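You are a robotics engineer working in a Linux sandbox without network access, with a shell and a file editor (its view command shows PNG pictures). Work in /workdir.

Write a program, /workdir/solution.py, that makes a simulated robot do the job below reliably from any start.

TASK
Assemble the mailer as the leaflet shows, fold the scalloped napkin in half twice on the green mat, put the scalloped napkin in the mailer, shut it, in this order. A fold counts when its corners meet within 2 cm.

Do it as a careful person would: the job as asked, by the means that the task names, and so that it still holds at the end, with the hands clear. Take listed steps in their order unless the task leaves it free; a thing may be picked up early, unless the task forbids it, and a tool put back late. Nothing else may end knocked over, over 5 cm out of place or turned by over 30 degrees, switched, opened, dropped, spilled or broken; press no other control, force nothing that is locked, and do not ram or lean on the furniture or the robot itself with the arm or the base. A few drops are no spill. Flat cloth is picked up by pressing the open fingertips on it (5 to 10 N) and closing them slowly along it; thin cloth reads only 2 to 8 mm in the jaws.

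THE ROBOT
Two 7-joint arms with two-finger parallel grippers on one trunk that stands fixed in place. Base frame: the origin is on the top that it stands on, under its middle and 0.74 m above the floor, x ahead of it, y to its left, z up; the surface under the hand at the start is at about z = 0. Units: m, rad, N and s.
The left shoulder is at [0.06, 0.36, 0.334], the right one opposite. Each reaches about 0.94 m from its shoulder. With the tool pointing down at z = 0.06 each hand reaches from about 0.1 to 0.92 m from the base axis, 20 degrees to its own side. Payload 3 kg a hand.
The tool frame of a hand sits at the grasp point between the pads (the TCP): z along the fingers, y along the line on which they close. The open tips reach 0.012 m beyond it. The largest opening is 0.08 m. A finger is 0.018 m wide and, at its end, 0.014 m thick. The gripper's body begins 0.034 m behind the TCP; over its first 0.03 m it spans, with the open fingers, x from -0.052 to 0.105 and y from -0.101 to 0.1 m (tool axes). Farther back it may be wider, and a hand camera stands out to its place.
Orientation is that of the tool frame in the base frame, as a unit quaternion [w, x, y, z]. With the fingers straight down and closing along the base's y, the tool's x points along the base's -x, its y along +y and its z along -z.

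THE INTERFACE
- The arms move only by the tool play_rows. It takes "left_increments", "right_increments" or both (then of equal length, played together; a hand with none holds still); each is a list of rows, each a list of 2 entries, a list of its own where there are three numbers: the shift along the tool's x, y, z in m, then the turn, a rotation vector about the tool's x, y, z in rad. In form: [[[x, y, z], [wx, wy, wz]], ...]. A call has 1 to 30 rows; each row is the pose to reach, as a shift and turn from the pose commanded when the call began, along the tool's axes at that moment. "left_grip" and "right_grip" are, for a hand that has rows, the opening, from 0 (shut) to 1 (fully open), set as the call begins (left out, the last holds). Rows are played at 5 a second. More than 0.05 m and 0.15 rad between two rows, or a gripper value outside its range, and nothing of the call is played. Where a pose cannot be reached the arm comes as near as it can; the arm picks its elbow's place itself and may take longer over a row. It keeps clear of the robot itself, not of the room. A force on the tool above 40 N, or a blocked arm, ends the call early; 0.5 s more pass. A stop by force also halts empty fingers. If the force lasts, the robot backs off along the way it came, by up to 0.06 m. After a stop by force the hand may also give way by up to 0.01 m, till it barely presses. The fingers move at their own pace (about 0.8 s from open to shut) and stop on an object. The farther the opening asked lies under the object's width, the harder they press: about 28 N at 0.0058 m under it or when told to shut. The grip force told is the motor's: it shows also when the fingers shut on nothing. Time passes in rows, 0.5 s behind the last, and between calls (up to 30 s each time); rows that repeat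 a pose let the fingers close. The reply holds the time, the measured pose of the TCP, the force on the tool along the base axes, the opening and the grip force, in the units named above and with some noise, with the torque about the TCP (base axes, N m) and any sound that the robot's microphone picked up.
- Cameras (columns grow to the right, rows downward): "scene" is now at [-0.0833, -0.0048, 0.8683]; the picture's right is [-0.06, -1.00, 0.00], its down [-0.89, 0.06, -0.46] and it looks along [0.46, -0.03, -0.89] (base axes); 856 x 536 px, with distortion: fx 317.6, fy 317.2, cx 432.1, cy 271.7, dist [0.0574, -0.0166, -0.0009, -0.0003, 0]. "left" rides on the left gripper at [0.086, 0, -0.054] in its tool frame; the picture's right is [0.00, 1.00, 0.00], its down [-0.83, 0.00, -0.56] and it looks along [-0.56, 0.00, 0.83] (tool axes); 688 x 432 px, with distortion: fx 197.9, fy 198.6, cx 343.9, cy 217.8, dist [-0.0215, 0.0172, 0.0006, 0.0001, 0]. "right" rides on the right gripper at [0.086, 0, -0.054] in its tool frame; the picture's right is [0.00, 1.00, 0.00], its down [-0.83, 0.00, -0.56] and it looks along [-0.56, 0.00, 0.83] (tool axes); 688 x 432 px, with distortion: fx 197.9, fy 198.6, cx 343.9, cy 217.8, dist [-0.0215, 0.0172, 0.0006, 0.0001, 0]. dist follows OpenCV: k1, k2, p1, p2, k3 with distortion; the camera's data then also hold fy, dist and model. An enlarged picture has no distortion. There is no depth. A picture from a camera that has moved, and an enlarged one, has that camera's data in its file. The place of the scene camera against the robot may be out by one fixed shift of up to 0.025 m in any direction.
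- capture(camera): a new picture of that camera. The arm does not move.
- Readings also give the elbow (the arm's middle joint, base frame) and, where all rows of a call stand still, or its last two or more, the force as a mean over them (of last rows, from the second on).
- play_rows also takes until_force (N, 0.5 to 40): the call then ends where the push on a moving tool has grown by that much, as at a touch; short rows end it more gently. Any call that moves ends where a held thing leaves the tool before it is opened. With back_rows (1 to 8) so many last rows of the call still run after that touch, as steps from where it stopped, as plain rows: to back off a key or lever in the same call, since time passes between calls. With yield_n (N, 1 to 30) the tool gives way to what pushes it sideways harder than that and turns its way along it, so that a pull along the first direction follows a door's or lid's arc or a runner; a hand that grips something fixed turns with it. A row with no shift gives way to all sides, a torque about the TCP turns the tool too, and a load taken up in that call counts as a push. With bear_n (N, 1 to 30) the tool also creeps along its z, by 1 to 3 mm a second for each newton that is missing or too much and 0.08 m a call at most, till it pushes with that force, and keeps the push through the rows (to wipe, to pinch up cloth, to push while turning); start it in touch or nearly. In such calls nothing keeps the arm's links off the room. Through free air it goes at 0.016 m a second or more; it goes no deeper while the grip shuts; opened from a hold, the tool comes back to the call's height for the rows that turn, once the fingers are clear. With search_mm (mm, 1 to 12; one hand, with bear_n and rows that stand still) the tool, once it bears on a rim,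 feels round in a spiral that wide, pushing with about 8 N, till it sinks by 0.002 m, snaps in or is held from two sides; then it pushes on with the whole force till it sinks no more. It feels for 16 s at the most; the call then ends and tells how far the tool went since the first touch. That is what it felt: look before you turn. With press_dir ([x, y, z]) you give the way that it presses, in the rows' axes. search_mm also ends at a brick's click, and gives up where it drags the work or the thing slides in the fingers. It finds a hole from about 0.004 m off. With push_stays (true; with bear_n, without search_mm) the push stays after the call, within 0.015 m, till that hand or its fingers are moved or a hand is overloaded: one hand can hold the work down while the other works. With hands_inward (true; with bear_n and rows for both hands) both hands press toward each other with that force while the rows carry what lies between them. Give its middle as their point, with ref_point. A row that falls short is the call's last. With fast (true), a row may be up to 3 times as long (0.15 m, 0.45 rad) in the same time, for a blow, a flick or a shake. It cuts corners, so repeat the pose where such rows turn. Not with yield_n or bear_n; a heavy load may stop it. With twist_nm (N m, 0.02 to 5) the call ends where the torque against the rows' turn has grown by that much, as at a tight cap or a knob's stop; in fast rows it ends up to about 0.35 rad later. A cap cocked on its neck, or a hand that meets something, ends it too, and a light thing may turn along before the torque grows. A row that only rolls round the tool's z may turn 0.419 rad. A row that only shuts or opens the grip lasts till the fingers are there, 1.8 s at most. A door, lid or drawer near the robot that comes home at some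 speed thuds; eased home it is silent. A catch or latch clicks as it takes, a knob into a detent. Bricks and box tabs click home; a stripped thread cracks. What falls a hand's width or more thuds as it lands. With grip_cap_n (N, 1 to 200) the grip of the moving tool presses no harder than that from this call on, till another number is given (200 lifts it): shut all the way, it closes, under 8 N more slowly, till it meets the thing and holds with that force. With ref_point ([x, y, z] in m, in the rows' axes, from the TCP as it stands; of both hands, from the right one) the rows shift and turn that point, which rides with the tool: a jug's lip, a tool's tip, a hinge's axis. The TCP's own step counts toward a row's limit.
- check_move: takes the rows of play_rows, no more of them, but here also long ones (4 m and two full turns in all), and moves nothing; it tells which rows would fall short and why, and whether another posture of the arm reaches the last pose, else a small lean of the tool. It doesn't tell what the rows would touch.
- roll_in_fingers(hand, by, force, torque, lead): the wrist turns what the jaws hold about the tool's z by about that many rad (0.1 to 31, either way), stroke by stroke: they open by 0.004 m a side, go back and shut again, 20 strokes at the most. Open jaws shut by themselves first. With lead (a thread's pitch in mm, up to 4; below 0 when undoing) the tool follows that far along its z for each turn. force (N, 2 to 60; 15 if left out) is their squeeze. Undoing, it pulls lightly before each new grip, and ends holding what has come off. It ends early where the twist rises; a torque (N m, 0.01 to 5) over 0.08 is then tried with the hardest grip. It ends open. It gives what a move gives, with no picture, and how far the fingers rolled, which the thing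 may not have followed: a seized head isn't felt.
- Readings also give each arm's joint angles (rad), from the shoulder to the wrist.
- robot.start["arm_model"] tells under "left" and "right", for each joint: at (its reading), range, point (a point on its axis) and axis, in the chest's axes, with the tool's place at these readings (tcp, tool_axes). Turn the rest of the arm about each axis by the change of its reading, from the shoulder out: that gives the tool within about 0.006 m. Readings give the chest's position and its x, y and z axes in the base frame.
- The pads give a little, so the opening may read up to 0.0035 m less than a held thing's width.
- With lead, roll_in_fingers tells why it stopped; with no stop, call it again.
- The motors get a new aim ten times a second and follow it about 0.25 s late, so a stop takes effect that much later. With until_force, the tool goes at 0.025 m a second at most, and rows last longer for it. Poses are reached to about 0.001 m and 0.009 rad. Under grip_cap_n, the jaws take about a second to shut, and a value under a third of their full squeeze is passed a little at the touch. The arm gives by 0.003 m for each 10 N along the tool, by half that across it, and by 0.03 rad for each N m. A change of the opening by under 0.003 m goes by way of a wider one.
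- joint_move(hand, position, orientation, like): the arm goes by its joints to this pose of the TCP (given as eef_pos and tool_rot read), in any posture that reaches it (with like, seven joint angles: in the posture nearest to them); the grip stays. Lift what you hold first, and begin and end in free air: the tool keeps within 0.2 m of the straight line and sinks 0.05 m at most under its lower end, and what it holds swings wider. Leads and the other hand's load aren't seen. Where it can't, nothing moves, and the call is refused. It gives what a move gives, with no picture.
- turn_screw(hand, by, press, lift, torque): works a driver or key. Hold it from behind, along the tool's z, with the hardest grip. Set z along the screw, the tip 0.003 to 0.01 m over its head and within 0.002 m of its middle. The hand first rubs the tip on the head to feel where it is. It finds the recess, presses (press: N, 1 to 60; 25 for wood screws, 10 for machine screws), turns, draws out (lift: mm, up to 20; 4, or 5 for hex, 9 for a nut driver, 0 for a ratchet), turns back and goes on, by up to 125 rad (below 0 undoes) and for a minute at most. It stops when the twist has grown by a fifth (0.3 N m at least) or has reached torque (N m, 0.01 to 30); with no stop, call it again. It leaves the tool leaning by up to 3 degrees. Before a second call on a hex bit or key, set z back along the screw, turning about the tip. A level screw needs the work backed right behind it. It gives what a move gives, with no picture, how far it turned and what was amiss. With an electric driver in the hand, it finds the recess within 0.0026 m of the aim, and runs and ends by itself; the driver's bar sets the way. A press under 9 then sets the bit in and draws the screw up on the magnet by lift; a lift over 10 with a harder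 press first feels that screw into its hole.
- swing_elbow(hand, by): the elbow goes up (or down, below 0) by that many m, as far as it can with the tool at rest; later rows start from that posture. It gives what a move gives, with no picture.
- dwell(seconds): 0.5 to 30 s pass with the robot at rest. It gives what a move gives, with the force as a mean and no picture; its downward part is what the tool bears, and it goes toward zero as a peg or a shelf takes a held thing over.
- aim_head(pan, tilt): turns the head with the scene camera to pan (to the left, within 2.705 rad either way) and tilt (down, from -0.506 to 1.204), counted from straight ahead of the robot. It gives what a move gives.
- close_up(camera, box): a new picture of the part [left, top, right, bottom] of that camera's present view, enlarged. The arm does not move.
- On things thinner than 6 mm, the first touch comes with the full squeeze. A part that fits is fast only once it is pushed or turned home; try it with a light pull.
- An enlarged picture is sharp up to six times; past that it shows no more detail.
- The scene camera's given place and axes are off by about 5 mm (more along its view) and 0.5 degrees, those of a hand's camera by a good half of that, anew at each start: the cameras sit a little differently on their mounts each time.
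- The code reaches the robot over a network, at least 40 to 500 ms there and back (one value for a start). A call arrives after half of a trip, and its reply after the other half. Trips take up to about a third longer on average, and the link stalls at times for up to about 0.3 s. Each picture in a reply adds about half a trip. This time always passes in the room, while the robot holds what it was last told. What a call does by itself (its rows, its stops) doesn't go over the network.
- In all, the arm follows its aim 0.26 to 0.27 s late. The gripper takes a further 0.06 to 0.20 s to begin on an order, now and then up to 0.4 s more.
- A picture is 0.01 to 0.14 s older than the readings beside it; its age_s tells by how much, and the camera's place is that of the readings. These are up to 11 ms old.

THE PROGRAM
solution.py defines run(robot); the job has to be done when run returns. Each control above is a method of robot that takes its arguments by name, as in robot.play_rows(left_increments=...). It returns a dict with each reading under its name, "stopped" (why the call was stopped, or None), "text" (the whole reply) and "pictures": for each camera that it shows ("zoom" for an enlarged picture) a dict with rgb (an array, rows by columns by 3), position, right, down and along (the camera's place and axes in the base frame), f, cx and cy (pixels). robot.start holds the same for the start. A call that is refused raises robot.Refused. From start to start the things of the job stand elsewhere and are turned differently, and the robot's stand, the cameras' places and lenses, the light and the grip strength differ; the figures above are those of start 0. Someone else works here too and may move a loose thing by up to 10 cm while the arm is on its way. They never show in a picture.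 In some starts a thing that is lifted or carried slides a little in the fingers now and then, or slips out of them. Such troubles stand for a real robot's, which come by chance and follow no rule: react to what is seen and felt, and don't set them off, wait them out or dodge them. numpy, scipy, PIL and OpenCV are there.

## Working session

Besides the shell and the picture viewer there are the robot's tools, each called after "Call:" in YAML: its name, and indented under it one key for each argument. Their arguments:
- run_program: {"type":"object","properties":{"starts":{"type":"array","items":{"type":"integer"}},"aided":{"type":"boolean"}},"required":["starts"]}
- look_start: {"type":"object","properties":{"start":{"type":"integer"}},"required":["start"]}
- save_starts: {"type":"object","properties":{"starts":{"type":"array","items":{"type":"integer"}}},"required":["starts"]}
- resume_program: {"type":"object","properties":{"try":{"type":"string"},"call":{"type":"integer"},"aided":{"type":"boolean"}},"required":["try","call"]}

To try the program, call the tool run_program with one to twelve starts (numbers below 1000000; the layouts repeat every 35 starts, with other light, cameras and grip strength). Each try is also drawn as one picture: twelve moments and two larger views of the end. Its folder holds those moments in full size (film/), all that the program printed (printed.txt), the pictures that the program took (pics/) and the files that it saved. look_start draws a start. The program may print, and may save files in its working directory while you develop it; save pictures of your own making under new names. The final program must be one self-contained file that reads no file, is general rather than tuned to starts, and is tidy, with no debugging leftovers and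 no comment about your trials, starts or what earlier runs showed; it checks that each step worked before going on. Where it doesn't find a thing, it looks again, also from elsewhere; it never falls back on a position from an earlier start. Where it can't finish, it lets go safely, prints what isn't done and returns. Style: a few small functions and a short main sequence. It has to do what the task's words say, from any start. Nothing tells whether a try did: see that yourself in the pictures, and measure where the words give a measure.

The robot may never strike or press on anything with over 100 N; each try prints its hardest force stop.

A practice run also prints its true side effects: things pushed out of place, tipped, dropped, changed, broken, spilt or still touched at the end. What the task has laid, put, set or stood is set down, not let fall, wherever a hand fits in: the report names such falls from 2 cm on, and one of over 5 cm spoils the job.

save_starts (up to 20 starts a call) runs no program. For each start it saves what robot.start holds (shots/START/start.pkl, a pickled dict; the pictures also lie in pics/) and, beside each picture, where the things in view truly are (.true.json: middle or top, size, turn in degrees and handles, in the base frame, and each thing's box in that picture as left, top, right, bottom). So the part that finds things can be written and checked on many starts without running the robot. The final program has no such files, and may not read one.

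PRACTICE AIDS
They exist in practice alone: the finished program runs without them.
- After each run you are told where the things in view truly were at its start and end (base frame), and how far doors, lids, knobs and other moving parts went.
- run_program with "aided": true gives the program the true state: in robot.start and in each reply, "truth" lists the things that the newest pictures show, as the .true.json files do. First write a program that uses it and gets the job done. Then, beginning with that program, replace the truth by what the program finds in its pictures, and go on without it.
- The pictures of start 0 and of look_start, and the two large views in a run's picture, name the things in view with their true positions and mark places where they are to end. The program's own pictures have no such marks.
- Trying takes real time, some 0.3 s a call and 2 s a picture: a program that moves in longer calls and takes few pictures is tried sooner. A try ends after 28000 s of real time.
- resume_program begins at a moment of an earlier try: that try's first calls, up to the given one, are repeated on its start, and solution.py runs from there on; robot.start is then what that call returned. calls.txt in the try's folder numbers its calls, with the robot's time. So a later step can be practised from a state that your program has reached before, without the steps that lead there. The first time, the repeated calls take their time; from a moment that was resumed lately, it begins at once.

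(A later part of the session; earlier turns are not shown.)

```bash
cd /workdir && ls runs | tr '\n' ' ' | tail -c 1500; echo; for s in 8 24 12 22; do echo "== $s"; grep -E "tuck_in|lower_lid" runs/062_start$s/log.txt | cut -c1-170 | tail -22; done
```

```text
0 056_start20 056_start21 057_start0 057_start1 057_start20 057_start21 057_start25 058_start0 058_start1 058_start12 058_start14 058_start2 058_start20 058_start21 058_start25 058_start3 058_start4 058_start5 058_start9 059_start0 059_start1 059_start12 059_start14 059_start2 059_start20 059_start21 059_start25 059_start3 059_start4 059_start5 059_start9 060_start0 060_start1 060_start14 060_start2 060_start20 060_start3 060_start4 060_start9 061_start0 061_start1 061_start12 061_start2 061_start27 061_start3 061_start34 061_start4 061_start8 061_start9 062_start0 062_start12 062_start13 062_start14 062_start2 062_start20 062_start22 062_start24 062_start33 062_start4 062_start6 062_start8 063_start0 063_start12 063_start13 063_start14 063_start2 063_start22 063_start33 063_start4 063_start6 063_start9 064_start0 064_start1 064_start10 064_start2 064_start22 064_start3 064_start4 064_start5 064_start6 064_start7 064_start8 064_start9 065_start0 065_start1 065_start10 065_start2 065_start22 065_start3 065_start4 065_start5 065_start6 065_start7 065_start8 065_start9 066_start4 067_start0 067_start1 067_start10 067_start2 067_start22 067_start3 067_start4 067_start5 067_start6 067_start7 067_start8 067_start9 068_start0 068_start1 068_start10 068_start2 068_start20 068_start22 068_start27 068_start4 068_start5 068_start6 068_start7 068_start8 069_start0 069_start1 069_start10 069_start2 069_start20 069_start22 069_start27 069_start4 069_start5 069_start6 069_start7 069_start8 
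== 8
#521 890s lower_lid:11  L[0,0,-1] w0.0 R[2,0,0] w13.7 
#522 892s lower_lid:11  R[1,0,-1] w0.0 
#523 894s lower_lid:11  
#524 895s lower_lid:11  R[0,1,0] w0.0 
#527 909s lower_lid:15  L[-2,8,2] w0.0 R[1,-8,-1] w0.0 
#534 918s tuck_in:9  R[-1,1,1] w40.0 
#535 921s tuck_in:9  B=91 
#536 922s tuck_in:9  R[0,-1,0] w40.0 
#537 923s tuck_in:10  
#538 925s tuck_in:11  L[-1,0,-1] w40.2 
#539 927s tuck_in:11  R[-1,1,-1] w40.0 
#540 928s tuck_in:11  L[0,0,1] w40.2 
#541 931s tuck_in:12  M=(370,-61,2,280,0) L=66 L[0,-1,2] w40.2 
#542 933s tuck_in:13  M=(378,-60,2,279,0) L=68 T=85 L[-6,0,2] w40.8 R[5,0,0] w40.2 
#543 936s tuck_in:14  L=75 T=89 L[-5,4,24] w42.9 R[4,1,-1] w39.9 
#544 938s tuck_in:15  M=(362,-63,2,279,0) T=56 
#545 940s tuck_in:16  L=85 T=50 
#546 941s tuck_in:17  M=(363,-63,2,279,0) T=40 L[-2,0,6] w39.9 
#547 943s tuck_in:17  L=88 T=14 L[-4,1,14] w39.4 
#548 947s tuck_in:18  T=7 L[-3,2,12] w39.4 
#551 951s tuck_in:20  
== 24
#569 894s lower_lid:11  L[-1,0,0] w0.1 
#570 895s lower_lid:11  R[0,1,0] w0.0 
#571 897s lower_lid:11  
#572 898s lower_lid:11  R[0,0,0] w0.0 
#575 912s lower_lid:15  L[0,7,0] w0.1 R[1,-8,2] w0.0 
#582 919s tuck_in:9  R[1,0,1] w40.4 
#583 922s tuck_in:9  B=90 
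#584 924s tuck_in:9  R[1,0,-1] w40.4 
#585 925s tuck_in:10  
#586 926s tuck_in:11  L[0,0,0] w39.8 
#587 929s tuck_in:11  
#588 930s tuck_in:11  L[-1,0,0] w39.8 
#589 932s tuck_in:12  M=(341,-261,2,270,0) L=68 
#590 934s tuck_in:13  M=(347,-262,2,269,0) L=70 T=92 L[-7,1,0] w41.2 R[5,1,-1] w40.4 
#591 937s tuck_in:14  M=(347,-262,2,270,0) L=76 T=90 L[-6,7,20] w43.0 R[5,-1,-1] w40.4 
#592 939s tuck_in:15  M=(333,-261,2,270,0) T=56 L[1,-1,-1] w39.9 R[-1,1,0] w40.4 
#593 941s tuck_in:16  M=(333,-262,2,270,0) L=86 T=46 L[0,-1,4] w39.9 
#594 942s tuck_in:17  T=37 L[0,1,7] w39.8 
#595 943s tuck_in:17  L=89 T=16 L[-4,3,14] w39.4 
#596 948s tuck_in:18  T=9 L[-3,1,11] w39.6 
#599 951s tuck_in:20  
== 12
#523 1013s lower_lid:11  L[0,-1,0] w0.0 
#524 1015s lower_lid:11  R[1,0,0] w0.2 
#525 1018s lower_lid:11  
#526 1019s lower_lid:11  R[0,0,0] w0.2 
#529 1033s lower_lid:15  L[-1,7,1] w0.0 R[1,-8,0] w0.2 
#536 1044s tuck_in:9  R[1,0,0] w40.1 
#537 1047s tuck_in:9  B=90 
#538 1049s tuck_in:9  R[1,1,0] w40.1 
#539 1050s tuck_in:10  
#540 1052s tuck_in:11  L[0,0,1] w39.8 
#541 1055s tuck_in:11  
#542 1056s tuck_in:11  L[0,0,-1] w39.8 
#543 1059s tuck_in:12  M=(373,-171,2,280,0) L=67 
#544 1061s tuck_in:13  M=(378,-171,2,280,0) T=88 L[-6,-2,2] w41.0 R[5,1,0] w40.1 
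#545 1064s tuck_in:14  L=80 T=92 L[-5,0,2] w40.6 R[5,1,-1] w40.1 
#546 1066s tuck_in:15  M=(369,-172,2,280,0) 
#547 1069s tuck_in:16  L=86 L[-1,-2,1] w40.0 
#548 1070s tuck_in:17  M=(370,-172,2,280,0) L=88 T=90 L[0,-1,2] w39.3 
#549 1072s tuck_in:17  L=90 rw=89 L[-1,1,4] w39.9 
#550 1077s tuck_in:18  L[-1,0,4] w39.9 
#553 1081s tuck_in:20  
== 22
#549 980s lower_lid:11  L[0,1,0] w0.0 
#550 982s lower_lid:11  R[0,0,0] w0.3 
#551 985s lower_lid:11  
#552 986s lower_lid:11  R[0,0,0] w0.3 
#555 1000s lower_lid:15  L[-1,9,0] w0.0 R[2,-8,2] w0.3 
#562 1009s tuck_in:9  R[-1,0,0] w40.2 
#563 1012s tuck_in:9  B=89 
#564 1014s tuck_in:9  R[0,0,0] w40.2 
#565 1015s tuck_in:10  
#566 1017s tuck_in:11  L[0,1,0] w40.2 R[-1,0,-1] w40.2 
#567 1019s tuck_in:11  
#568 1020s tuck_in:11  L[0,0,0] w40.2 
#569 1023s tuck_in:12  M=(366,-70,2,279,0) L=70 
#570 1025s tuck_in:13  M=(372,-69,2,279,0) T=89 L[-6,-2,2] w41.0 R[6,1,-2] w39.8 
#571 1028s tuck_in:14  L=82 T=92 L[-4,-1,3] w40.4 R[6,1,-1] w39.9 
#572 1030s tuck_in:15  M=(367,-70,2,279,0) T=90 
#573 1032s tuck_in:16  M=(368,-70,2,279,0) L=88 L[-1,1,2] w39.8 
#574 1034s tuck_in:17  M=(368,-70,1,279,0) L=90 T=88 L[-1,0,2] w40.2 
#575 1035s tuck_in:17  M=(368,-70,2,279,0) L=92 T=86 L[-2,0,2] w40.2 
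#576 1040s tuck_in:18  L[0,1,2] w40.2 
#579 1044s tuck_in:20  
```

```bash
cd /workdir && grep -h -i -E "reach|short" runs/06[1-9]_start*/log.txt | cut -c1-260 | awk '{$1="";$2=""; print}' | sort | uniq -c | sort -rn | head -20; grep -l -i -E "reach|short" runs/06[1-9]_start*/log.txt
```

```text
      7   gather:6 left hand out of reach, approached as far as the arm can: row 1
      5   gather:6 right hand out of reach, approached as far as the arm can: row 1
      5   _c:1 left hand out of reach, approached as far as the arm can: row 1
      1   stand_clear:10 R[0,2,19] w3.0 left hand out of reach, approached as far as the arm can: row 1 (row 1: the arm would meet
      1   stand_clear:10 L[-5,-1,6] w6.3 er[5.2,10.7,-217.8] | right hand out of reach, approached as far as the arm can: row 1 (row 1: the arm would meet the robot's body; short by 0.037 m a
      1   raise_back_wall:7 M=(439,-373,74,191,55) F=30 B=54 L[-1,-4,-6] w2.8 R[-3,3,20] w0.0 el[-2.5,6.1,-3.7] | left hand out of reach, approached as far as the arm can: row 21 (row 21: the arm is stretched; short by 0.007 m and 0.0 rad)
      1   raise_back_wall:7 M=(395,-419,74,210,56) F=29 B=56 L[1,3,-2] w2.6 R[-6,2,22] w0.0 left hand out of reach, approached as far as the arm can: row 21 (row 21: the arm would me
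      1   raise_back_wall:11 M=(412,-224,58,227,34) F=50 B=32 ro=-2 lb=3 lo=2 lt=35 li=18 L[-2,-2,0] w4.6 er[5.1,10.8,-35.2] | right hand out of reach, approached as far as the arm can: row 3 (row 3: the arm would meet the robot's body; short by 0.005 m an
      1   gather:6 L[1,1,-1] w13.6 right hand out of reach, approached as far as the arm can: row 1
      1   fold_ear:20 rf=108 L[-2,2,14] w3.0 right hand out of reach, approached as far as the arm can: row 14 (row 14: the arm would m
      1   carry_blank:17 M=(383,-383,2,174,0) er[-0.2,0.4,0.1] | el[-0.3,4.0,0.3] | left hand out of reach, approached as far as the arm can: row 4 (row 4: joint 7 at its end (1 is at the shoulder
      1   approach:11 er[0.6,-0.4,-254.5] | right hand out of reach, approached as far as the arm can: row 1 (row 1: joint 4 at its end (1 is at the shoulder); short by 0.0
      1   approach:11 el[0.3,0.4,-5.5] | gap14 | left hand out of reach, approached as far as the arm can: row 5 (row 5: the arm would meet the other arm; short by 0.005 m
runs/062_start24/log.txt
runs/062_start6/log.txt
runs/062_start8/log.txt
runs/063_start0/log.txt
runs/063_start6/log.txt
runs/068_start1/log.txt
runs/068_start22/log.txt
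runs/068_start8/log.txt
runs/069_start0/log.txt
runs/069_start1/log.txt
runs/069_start20/log.txt
runs/069_start4/log.txt
runs/069_start6/log.txt
runs/069_start7/log.txt
```

```bash
cd /workdir && cat dev/mock.py | head -120
```

```text
"""Offline robot: follows rows by IK, reports reach and clearances. No contact physics."""
import pickle,json,sys,numpy as np
from scipy.spatial.transform import Rotation as Ro
def rot(a,t):
    K=np.array([[0,-a[2],a[1]],[a[2],0,-a[0]],[-a[1],a[0],0]]); return np.eye(3)+np.sin(t)*K+(1-np.cos(t))*K@K
class Arm:
    pull=0.003
    def __init__(s,m,chest):
        s.at=np.array(m['at']); s.rng=np.array(m['range']); s.pt=np.array(m['point'])+chest; s.ax=np.array(m['axis']); s.ax/=np.linalg.norm(s.ax,axis=1)[:,None]
        s.T0=np.eye(4); s.T0[:3,3]=np.array(m['tcp'])+chest; s.T0[:3,:3]=Ro.from_matrix(np.array(m['tool_axes']).T).as_matrix(); s.q=s.at.copy(); s.inw=-np.sign(s.pt[0][1])*np.sign(s.fk(np.array([0,0,0,1.5,0,1.5,0.]))[2][5][1])
    def fk(s,q):
        R=np.eye(3); t=np.zeros(3); P=[]; A=[]
        for i in range(7):
            P.append(R@s.pt[i]+t); A.append(R@s.ax[i]); r=rot(s.ax[i],q[i]-s.at[i]); t=t+R@(s.pt[i]-r@s.pt[i]); R=R@r
        T=np.eye(4); T[:3,:3]=R@s.T0[:3,:3]; T[:3,3]=R@s.T0[:3,3]+t
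        return T,np.array(P),np.array(A)
    def ik(s,G,n=12):
        q=s.q.copy(); lo,hi=s.rng[:,0]+.02,s.rng[:,1]-.02
        for i in range(n):
            T,P,A=s.fk(q); e=np.r_[G[:3,3]-T[:3,3],0.3*Ro.from_matrix(G[:3,:3]@T[:3,:3].T).as_rotvec()]
            if i>1 and np.linalg.norm(e)<2e-4: break
            J=np.vstack([np.cross(A,T[:3,3]-P).T,0.3*A.T])
            m=np.minimum(q-lo,hi-q); W=np.clip(m/0.3,0.02,1)
            Ji=(J*W).T@np.linalg.inv((J*W)@J.T+1e-4*np.eye(6))
            g=(np.maximum(0,0.5-(q-lo))-np.maximum(0,0.5-(hi-q)))*0.3; g[2]-=s.pull*q[2]
            q=np.clip(q+np.clip(Ji@e+(np.eye(7)-Ji@J)@g*(i<3),-.3,.3),lo,hi)
        s.q=q; T,P,A=s.fk(q)
        return np.linalg.norm(G[:3,3]-T[:3,3])+0.2*Ro.from_matrix(G[:3,:3]@T[:3,:3].T).magnitude()
    def balls(s):
        T,P,A=s.fk(s.q); z=T[:3,2]; p=T[:3,3]; B=[]
        def seg(a,b,r,n): B.extend([[*(a+(b-a)*t),r] for t in np.linspace(0,1,n)])
        seg(P[0]-[0,0,.22],P[0],.085,4); seg(P[1],P[2],.075,4); seg(P[3]-.055*A[3],P[3]+.055*A[3],.065,2); o=.075*s.inw*A[5]; seg(P[5]+o+.15*(P[3]-P[5])/.39,P[5]+o,.05,3); seg(P[3],P[4],.065,6); seg(P[5]-.03*A[5],P[5]+.03*A[5],.06,2); seg(p-.25*z,p-.12*z,.052,4)
        n=len(B)
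        for y in(-.075,-.04,0,.04,.075):
            for x in(-.025,.01): B.append([*(T@[x,y,-.061,1])[:3],.027])
        B.append([*(T@[.085,0,-.068,1])[:3],.022])
        return np.array(B),n
NAMES=['base']*4+['upper']*4+['elbow']*2+['bulge']*3+['fore']*6+['j6']*2+['wrist']*4+['body']*10+['cam']
class Mock:
    class Refused(Exception): pass
    def __init__(s,start,mat=None):
        st=pickle.load(open(f'/workdir/shots/{start}/start.pkl','rb'))
        s.T={t['name']:t for t in json.load(open(f'/workdir/shots/{start}/pics/000_scene.true.json'))['things']}
        s.mat=np.array(s.T['green mat']['top']); s.leaf=np.array(s.T['mailer leaflet']['centre'])
        s.arm={h:Arm(st['arm_model'][h],np.array([0,0,.334])) for h in('left','right')}
        s.cmd={h:a.T0.copy() for h,a in s.arm.items()}; s.w={h:.08 for h in s.arm}; s.t=0; s.worst={}; s.pair={}; s.calls=0; s.trace={}
        s.start=dict(st,**s.reply()); s.start['pictures']=st['pictures']; s.start['truth']=list(s.T.values()); s.extra=None
    def reply(s):
        r={'clock':s.t,'stopped':None,'text':'heard: click','pictures':{}}
        for h,T in s.cmd.items():
            q=Ro.from_matrix(T[:3,:3]).as_quat()
            r.update({h+'_eef_pos':T[:3,3].tolist(),h+'_tool_rot':[q[3],*q[:3]],h+'_ft_force':[0,0,0],h+'_torque':[0,0,0],h+'_gripper_width':s.w[h],h+'_joint angles':s.arm[h].q.tolist(),h+'_elbow':s.arm[h].fk(s.arm[h].q)[1][3].tolist()})
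        return r
    def where(s):
        f=sys._getframe(2)
        while f.f_code.co_name in('play','move','go','set_grip','press','call','play_rows','free','swing_to'): f=f.f_back
        return '%s:%d'%(f.f_code.co_name,f.f_lineno-f.f_code.co_firstlineno)
    def log(s,w,kind,v):
        if v<(-.01 if 'reach' in kind else -9 if 'joint' in kind else 0) and getattr(s,'said',0)!=(s.calls,kind):
            s.said=(s.calls,kind); f=sys._getframe(1); st=[]
            while f: st.append(f.f_code.co_name); f=f.f_back
            st=[n for n in st[::-1] if n not in('<module>','g','run','call','play','move','go','play_rows','check','<lambda>','achieve','counted','joint_move','assemble')]
            h='right' if kind[0]=='r' else 'left'; s.trace.setdefault((s.calls,kind),'!%d %s %s %.3f %s q%s'%(s.calls,'>'.join(st),kind,v,s.cmd[h][:3,3].round(2),s.arm[h].q.round(1)))
        if v<s.worst.get((w,kind),9): s.worst[w,kind]=v
    def play_rows(s,**k):
        w=s.where(); base={h:s.cmd[h].copy() for h in s.arm}; n=max(len(k.get(h+'_increments',[])) for h in s.arm); s.calls+=1
        assert 1<=n<=30
        for i in range(n):
            for h in s.arm:
                rows=k.get(h+'_increments')
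                if not rows: continue
                assert len(rows)==n
                D=np.eye(4); D[:3,3]=rows[i][0]; D[:3,:3]=Ro.from_rotvec(rows[i][1]).as_matrix(); G=base[h]@D
                d=np.linalg.inv(s.cmd[h])@G; assert np.linalg.norm(d[:3,3])<=.0501 and Ro.from_matrix(d[:3,:3]).magnitude()<=.1501,(w,d)
                s.cmd[h]=G; a=s.arm[h]; s.log(w,h[0]+' reach',-a.ik(G))
                m=np.minimum(a.q-a.rng[:,0],a.rng[:,1]-a.q); s.log(w,h[0]+' joint%d'%(m.argmin()+1),m.min())
            s.check(w,[h for h in s.arm if k.get(h+'_increments')])
        for h in s.arm:
            if h+'_grip' in k: s.w[h]=max(k[h+'_grip']*.08,.002)
        s.maxbear=max(getattr(s,"maxbear",0),n*("bear_n" in k)); s.t+=n*.2+.9; return s.reply()
    def check(s,w,hands):
        B={h:a.balls() for h,a in s.arm.items()}
        for h,(b,nb) in B.items():
            if h not in hands: continue
            c=b[8:]
            s.log(w,h[0]+' backwall',(s.mat[0]+.38-c[:,0]-c[:,3]).min()); s.log(w,h[0]+' rightwall',(b[:,1]-b[:,3]-s.mat[1]+.83).min()); s.log(w,h[0]+' table',(c[:,2]-c[:,3]).min()+.02)
            dx=np.maximum(0,(s.leaf[0]-.097+.4*c[:,2]-c[:,0])*.93); dy=np.maximum(0,abs(c[:,1]-s.leaf[1])-.215); dz=np.maximum(0,c[:,2]-.265)
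            s.log(w,h[0]+' leaflet',(np.sqrt(dx*dx+dy*dy+dz*dz)-c[:,3]).min())
            s.log(w,h[0]+' pole',(np.hypot(c[:,0]+.05,c[:,1])-c[:,3]-.03).min())
            c=b[19:]; o=b[:5]; s.log(w,h[0]+' self',(np.linalg.norm(c[:,None,:3]-o[None,:,:3],axis=2)-c[:,None,3]-o[None,:,3]).min())
            if s.extra is not None: s.extra(s,w,h,b[8:])
        a,b=B['left'][0],B['right'][0]; D=np.linalg.norm(a[:,None,:3]-b[None,:,:3],axis=2)-a[:,None,3]-b[None,:,3]; i,j=np.unravel_index(D.argmin(),D.shape)
        if D.min()<s.worst.get((w,'arms'),9): s.pair[w]=NAMES[i]+'/'+NAMES[j]
        s.log(w,'arms',D.min())
    def joint_move(s,hand,position,orientation,like):
        a=s.arm[hand]; q0=a.q.copy(); w=s.where(); s.calls+=1
        for t in np.linspace(0,1,15): a.q=q0+t*(np.array(like)-q0); s.check(w,[hand])
        T=np.eye(4); T[:3,3]=position; T[:3,:3]=Ro.from_quat(np.roll(orientation,-1)).as_matrix(); s.cmd[hand]=T; a.ik(T); s.t+=1+abs(a.q-q0).max()/.7; return s.reply()
    def dwell(s,seconds): s.t+=seconds+.4; return s.reply()
    def swing_elbow(s,**k): return s.reply()
    def aim_head(s,**k): return s.reply()
    def capture(s,camera): s.t+=.6; return dict(s.reply(),pictures={camera:s.start['pictures'][camera]})
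    def close_up(s,camera,box): s.t+=.6; return dict(s.reply(),pictures={'zoom':s.start['pictures'][camera]})
    def problems(s):
        lim=lambda k:-.002 if 'reach' in k else .05 if 'joint' in k else .02
        return [(w,k+(' '+s.pair[w] if k=='arms' else ''),round(v,3)) for (w,k),v in s.worst.items() if v<lim(k)]
```

```bash
cd /workdir && grep -n -B2 -A3 "out of reach" runs/063_start0/log.txt runs/063_start6/log.txt runs/062_start6/log.txt runs/069_start4/log.txt | cut -c1-330 | sed 's/runs.//' | head -60; grep -A3 -i "out of reach" runs/069_start4/calls.txt | head
```

```text
063_start0/log.txt-139-#160 257s hold_down:2  er[-1.0,1.6,1.5]
063_start0/log.txt-140-#161 259s hold_down:2  R[-4,4,20] w0.0 er[-0.0,0.2,7.1]
063_start0/log.txt:141:#162 264s raise_back_wall:7  M=(439,-373,74,191,55) F=30 B=54 L[-1,-4,-6] w2.8 R[-3,3,20] w0.0 el[-2.5,6.1,-3.7] | left hand out of reach, approached as far as the arm can: row 21 (row 21: the arm is stretched; short by 0.007 m and 0.0 rad)
063_start0/log.txt-142-#163 268s raise_back_wall:8  L[-2,-2,-6] w2.8 R[-2,3,20] w0.0 
063_start0/log.txt-143-#164 270s raise_back_wall:9  M=(434,-350,50,191,34) F=50 B=34 L[-4,-8,-5] w2.8 R[-2,4,21] w0.0 el[-2.3,2.4,-1.6]
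063_start0/log.txt-144-#165 271s raise_back_wall:10  M=(437,-345,51,191,34) er[-0.0,1.0,0.2]
--
063_start6/log.txt-45-#59 72s stand_clear:10  er[-0.0,-0.2,-0.0] | gap23
063_start6/log.txt-46-#60 73s stand_clear:10  er[0.0,-0.1,-0.3] | gap23
063_start6/log.txt:47:#61 75s approach:11  el[0.3,0.4,-5.5] | gap14 | left hand out of reach, approached as far as the arm can: row 5 (row 5: the arm would meet the other arm; short by 0.005 m 
063_start6/log.txt-48-#62 77s approach:11  el[-0.1,-0.1,-0.5]
063_start6/log.txt-49-#63 79s approach:11  el[-0.2,-0.6,0.1]
063_start6/log.txt-50-#64 80s approach:11  el[0.4,-0.3,0.8]
--
063_start6/log.txt-184-#224 285s carry_blank:12  er[0.5,-0.6,-0.1] | el[0.4,-0.1,-0.1]
063_start6/log.txt-185-#225 287s carry_blank:14  L[0,2,0] w0.1 R[-1,-3,0] w0.0 er[0.1,-0.4,-0.3] | el[1.0,0.6,-0.3]
063_start6/log.txt:186:#226 289s carry_blank:17  M=(383,-383,2,174,0) er[-0.2,0.4,0.1] | el[-0.3,4.0,0.3] | left hand out of reach, approached as far as the arm can: row 4 (row 4: joint 7 at its end (1 is at the shoulder
063_start6/log.txt-187-#227 290s carry_blank:19  er[-0.6,-0.6,0.0] | el[0.0,4.8,0.0]
063_start6/log.txt-188-#228 291s carry_blank:20  R[-1,0,1] w0.0 er[0.1,-0.2,0.1] | el[0.2,5.8,-1.1]
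063_start6/log.txt-189-   look 22 moved 11mm 0.7deg 
--
063_start6/log.txt-208-#252 321s stand_clear:10  el[-0.3,0.8,-0.2]
063_start6/log.txt-209-#253 322s stand_clear:10  el[-0.3,-0.4,-0.1]
063_start6/log.txt:210:#254 323s approach:11  er[0.6,-0.4,-254.5] | right hand out of reach, approached as far as the arm can: row 1 (row 1: joint 4 at its end (1 is at the shoulder); short by 0.0
063_start6/log.txt-211-#255 328s approach:11  R[0,-1,1] w0.0 er[0.1,-0.0,0.1]
063_start6/log.txt-212-#256 329s approach:11  er[-0.0,0.2,0.2]
063_start6/log.txt-213-     route spare right 0.009 approach [ 0.389 -0.401  0.14 ]
--
063_start6/log.txt-283-#335 454s raise_back_wall:9  M=(358,-218,49,198,33) F=43 B=32 L[-11,-20,-11] w16.1 R[8,12,26] w0.2 el[-8.7,-7.5,-4.7]
063_start6/log.txt-284-#336 455s raise_back_wall:10  M=(373,-215,51,204,34) B=34 rb=-2 L[-4,-4,-2] w14.2 R[4,3,5] w0.2 er[0.4,1.1,1.4]
063_start6/log.txt:285:#337 458s raise_back_wall:11  M=(412,-224,58,227,34) F=50 B=32 ro=-2 lb=3 lo=2 lt=35 li=18 L[-2,-2,0] w4.6 er[5.1,10.8,-35.2] | right hand out of reach, approached as far as the arm can: row 3 (row 3: the arm would meet the robot's body; short by 0.005 m an
063_start6/log.txt-286-#338 460s raise_back_wall:12  M=(409,-204,7,224,2) F=81 B=6 lt=44 li=21 L[-6,0,5] w6.3 el[-2.0,-1.6,1.0]
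063_start6/log.txt-287-   look 33 moved 60mm 26.1deg 
063_start6/log.txt-288-== raise_back_wall () [0.012 0.018 0.03 ] ('left', -1) [(0.4, -0.29, 220)]
063_start6/log.txt:289:#342 462s stand_clear:10  L[-5,-1,6] w6.3 er[5.2,10.7,-217.8] | right hand out of reach, approached as far as the arm can: row 1 (row 1: the arm would meet the robot's body; short by 0.037 m a
063_start6/log.txt-290-#343 467s stand_clear:10  L[-6,-1,5] w6.3 er[0.3,0.0,0.1]
063_start6/log.txt-291-#344 468s stand_clear:10  L[-5,-1,5] w6.3 er[0.3,0.2,0.0]
063_start6/log.txt-292-     route spare right -0.006 stand_clear [ 0.42  -0.47   0.312]
--
062_start6/log.txt-141-#177 251s hold_down:2  
062_start6/log.txt-142-#178 253s hold_down:2  R[-9,4,23] w0.0 
062_start6/log.txt:143:#179 258s raise_back_wall:7  M=(395,-419,74,210,56) F=29 B=56 L[1,3,-2] w2.6 R[-6,2,22] w0.0 left hand out of reach, approached as far as the arm can: row 21 (row 21: the arm would me
062_start6/log.txt-144-#180 261s raise_back_wall:8  M=(395,-420,74,210,56) L[1,2,0] w2.6 R[-6,2,23] w0.0 
062_start6/log.txt-145-#181 263s raise_back_wall:9  M=(382,-398,49,211,33) F=51 B=33 L[2,-4,-3] w2.6 R[-7,1,22] w0.0 
062_start6/log.txt-146-#182 264s raise_back_wall:10  M=(382,-397,50,210,33) 
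--
069_start4/log.txt-35-#45 58s gather:11  R[-1,0,3] w1.6 
069_start4/log.txt-36-#46 60s gather:12  R[1,0,0] w1.6 
069_start4/log.txt:37:#47 63s gather:6  left hand out of reach, approached as far as the arm can: row 1
069_start4/log.txt-38-#48 64s gather:7  L[0,-1,0] w23.7 
069_start4/log.txt-39-#49 66s touch:2  
069_start4/log.txt-40-#50 67s touch:6  
```

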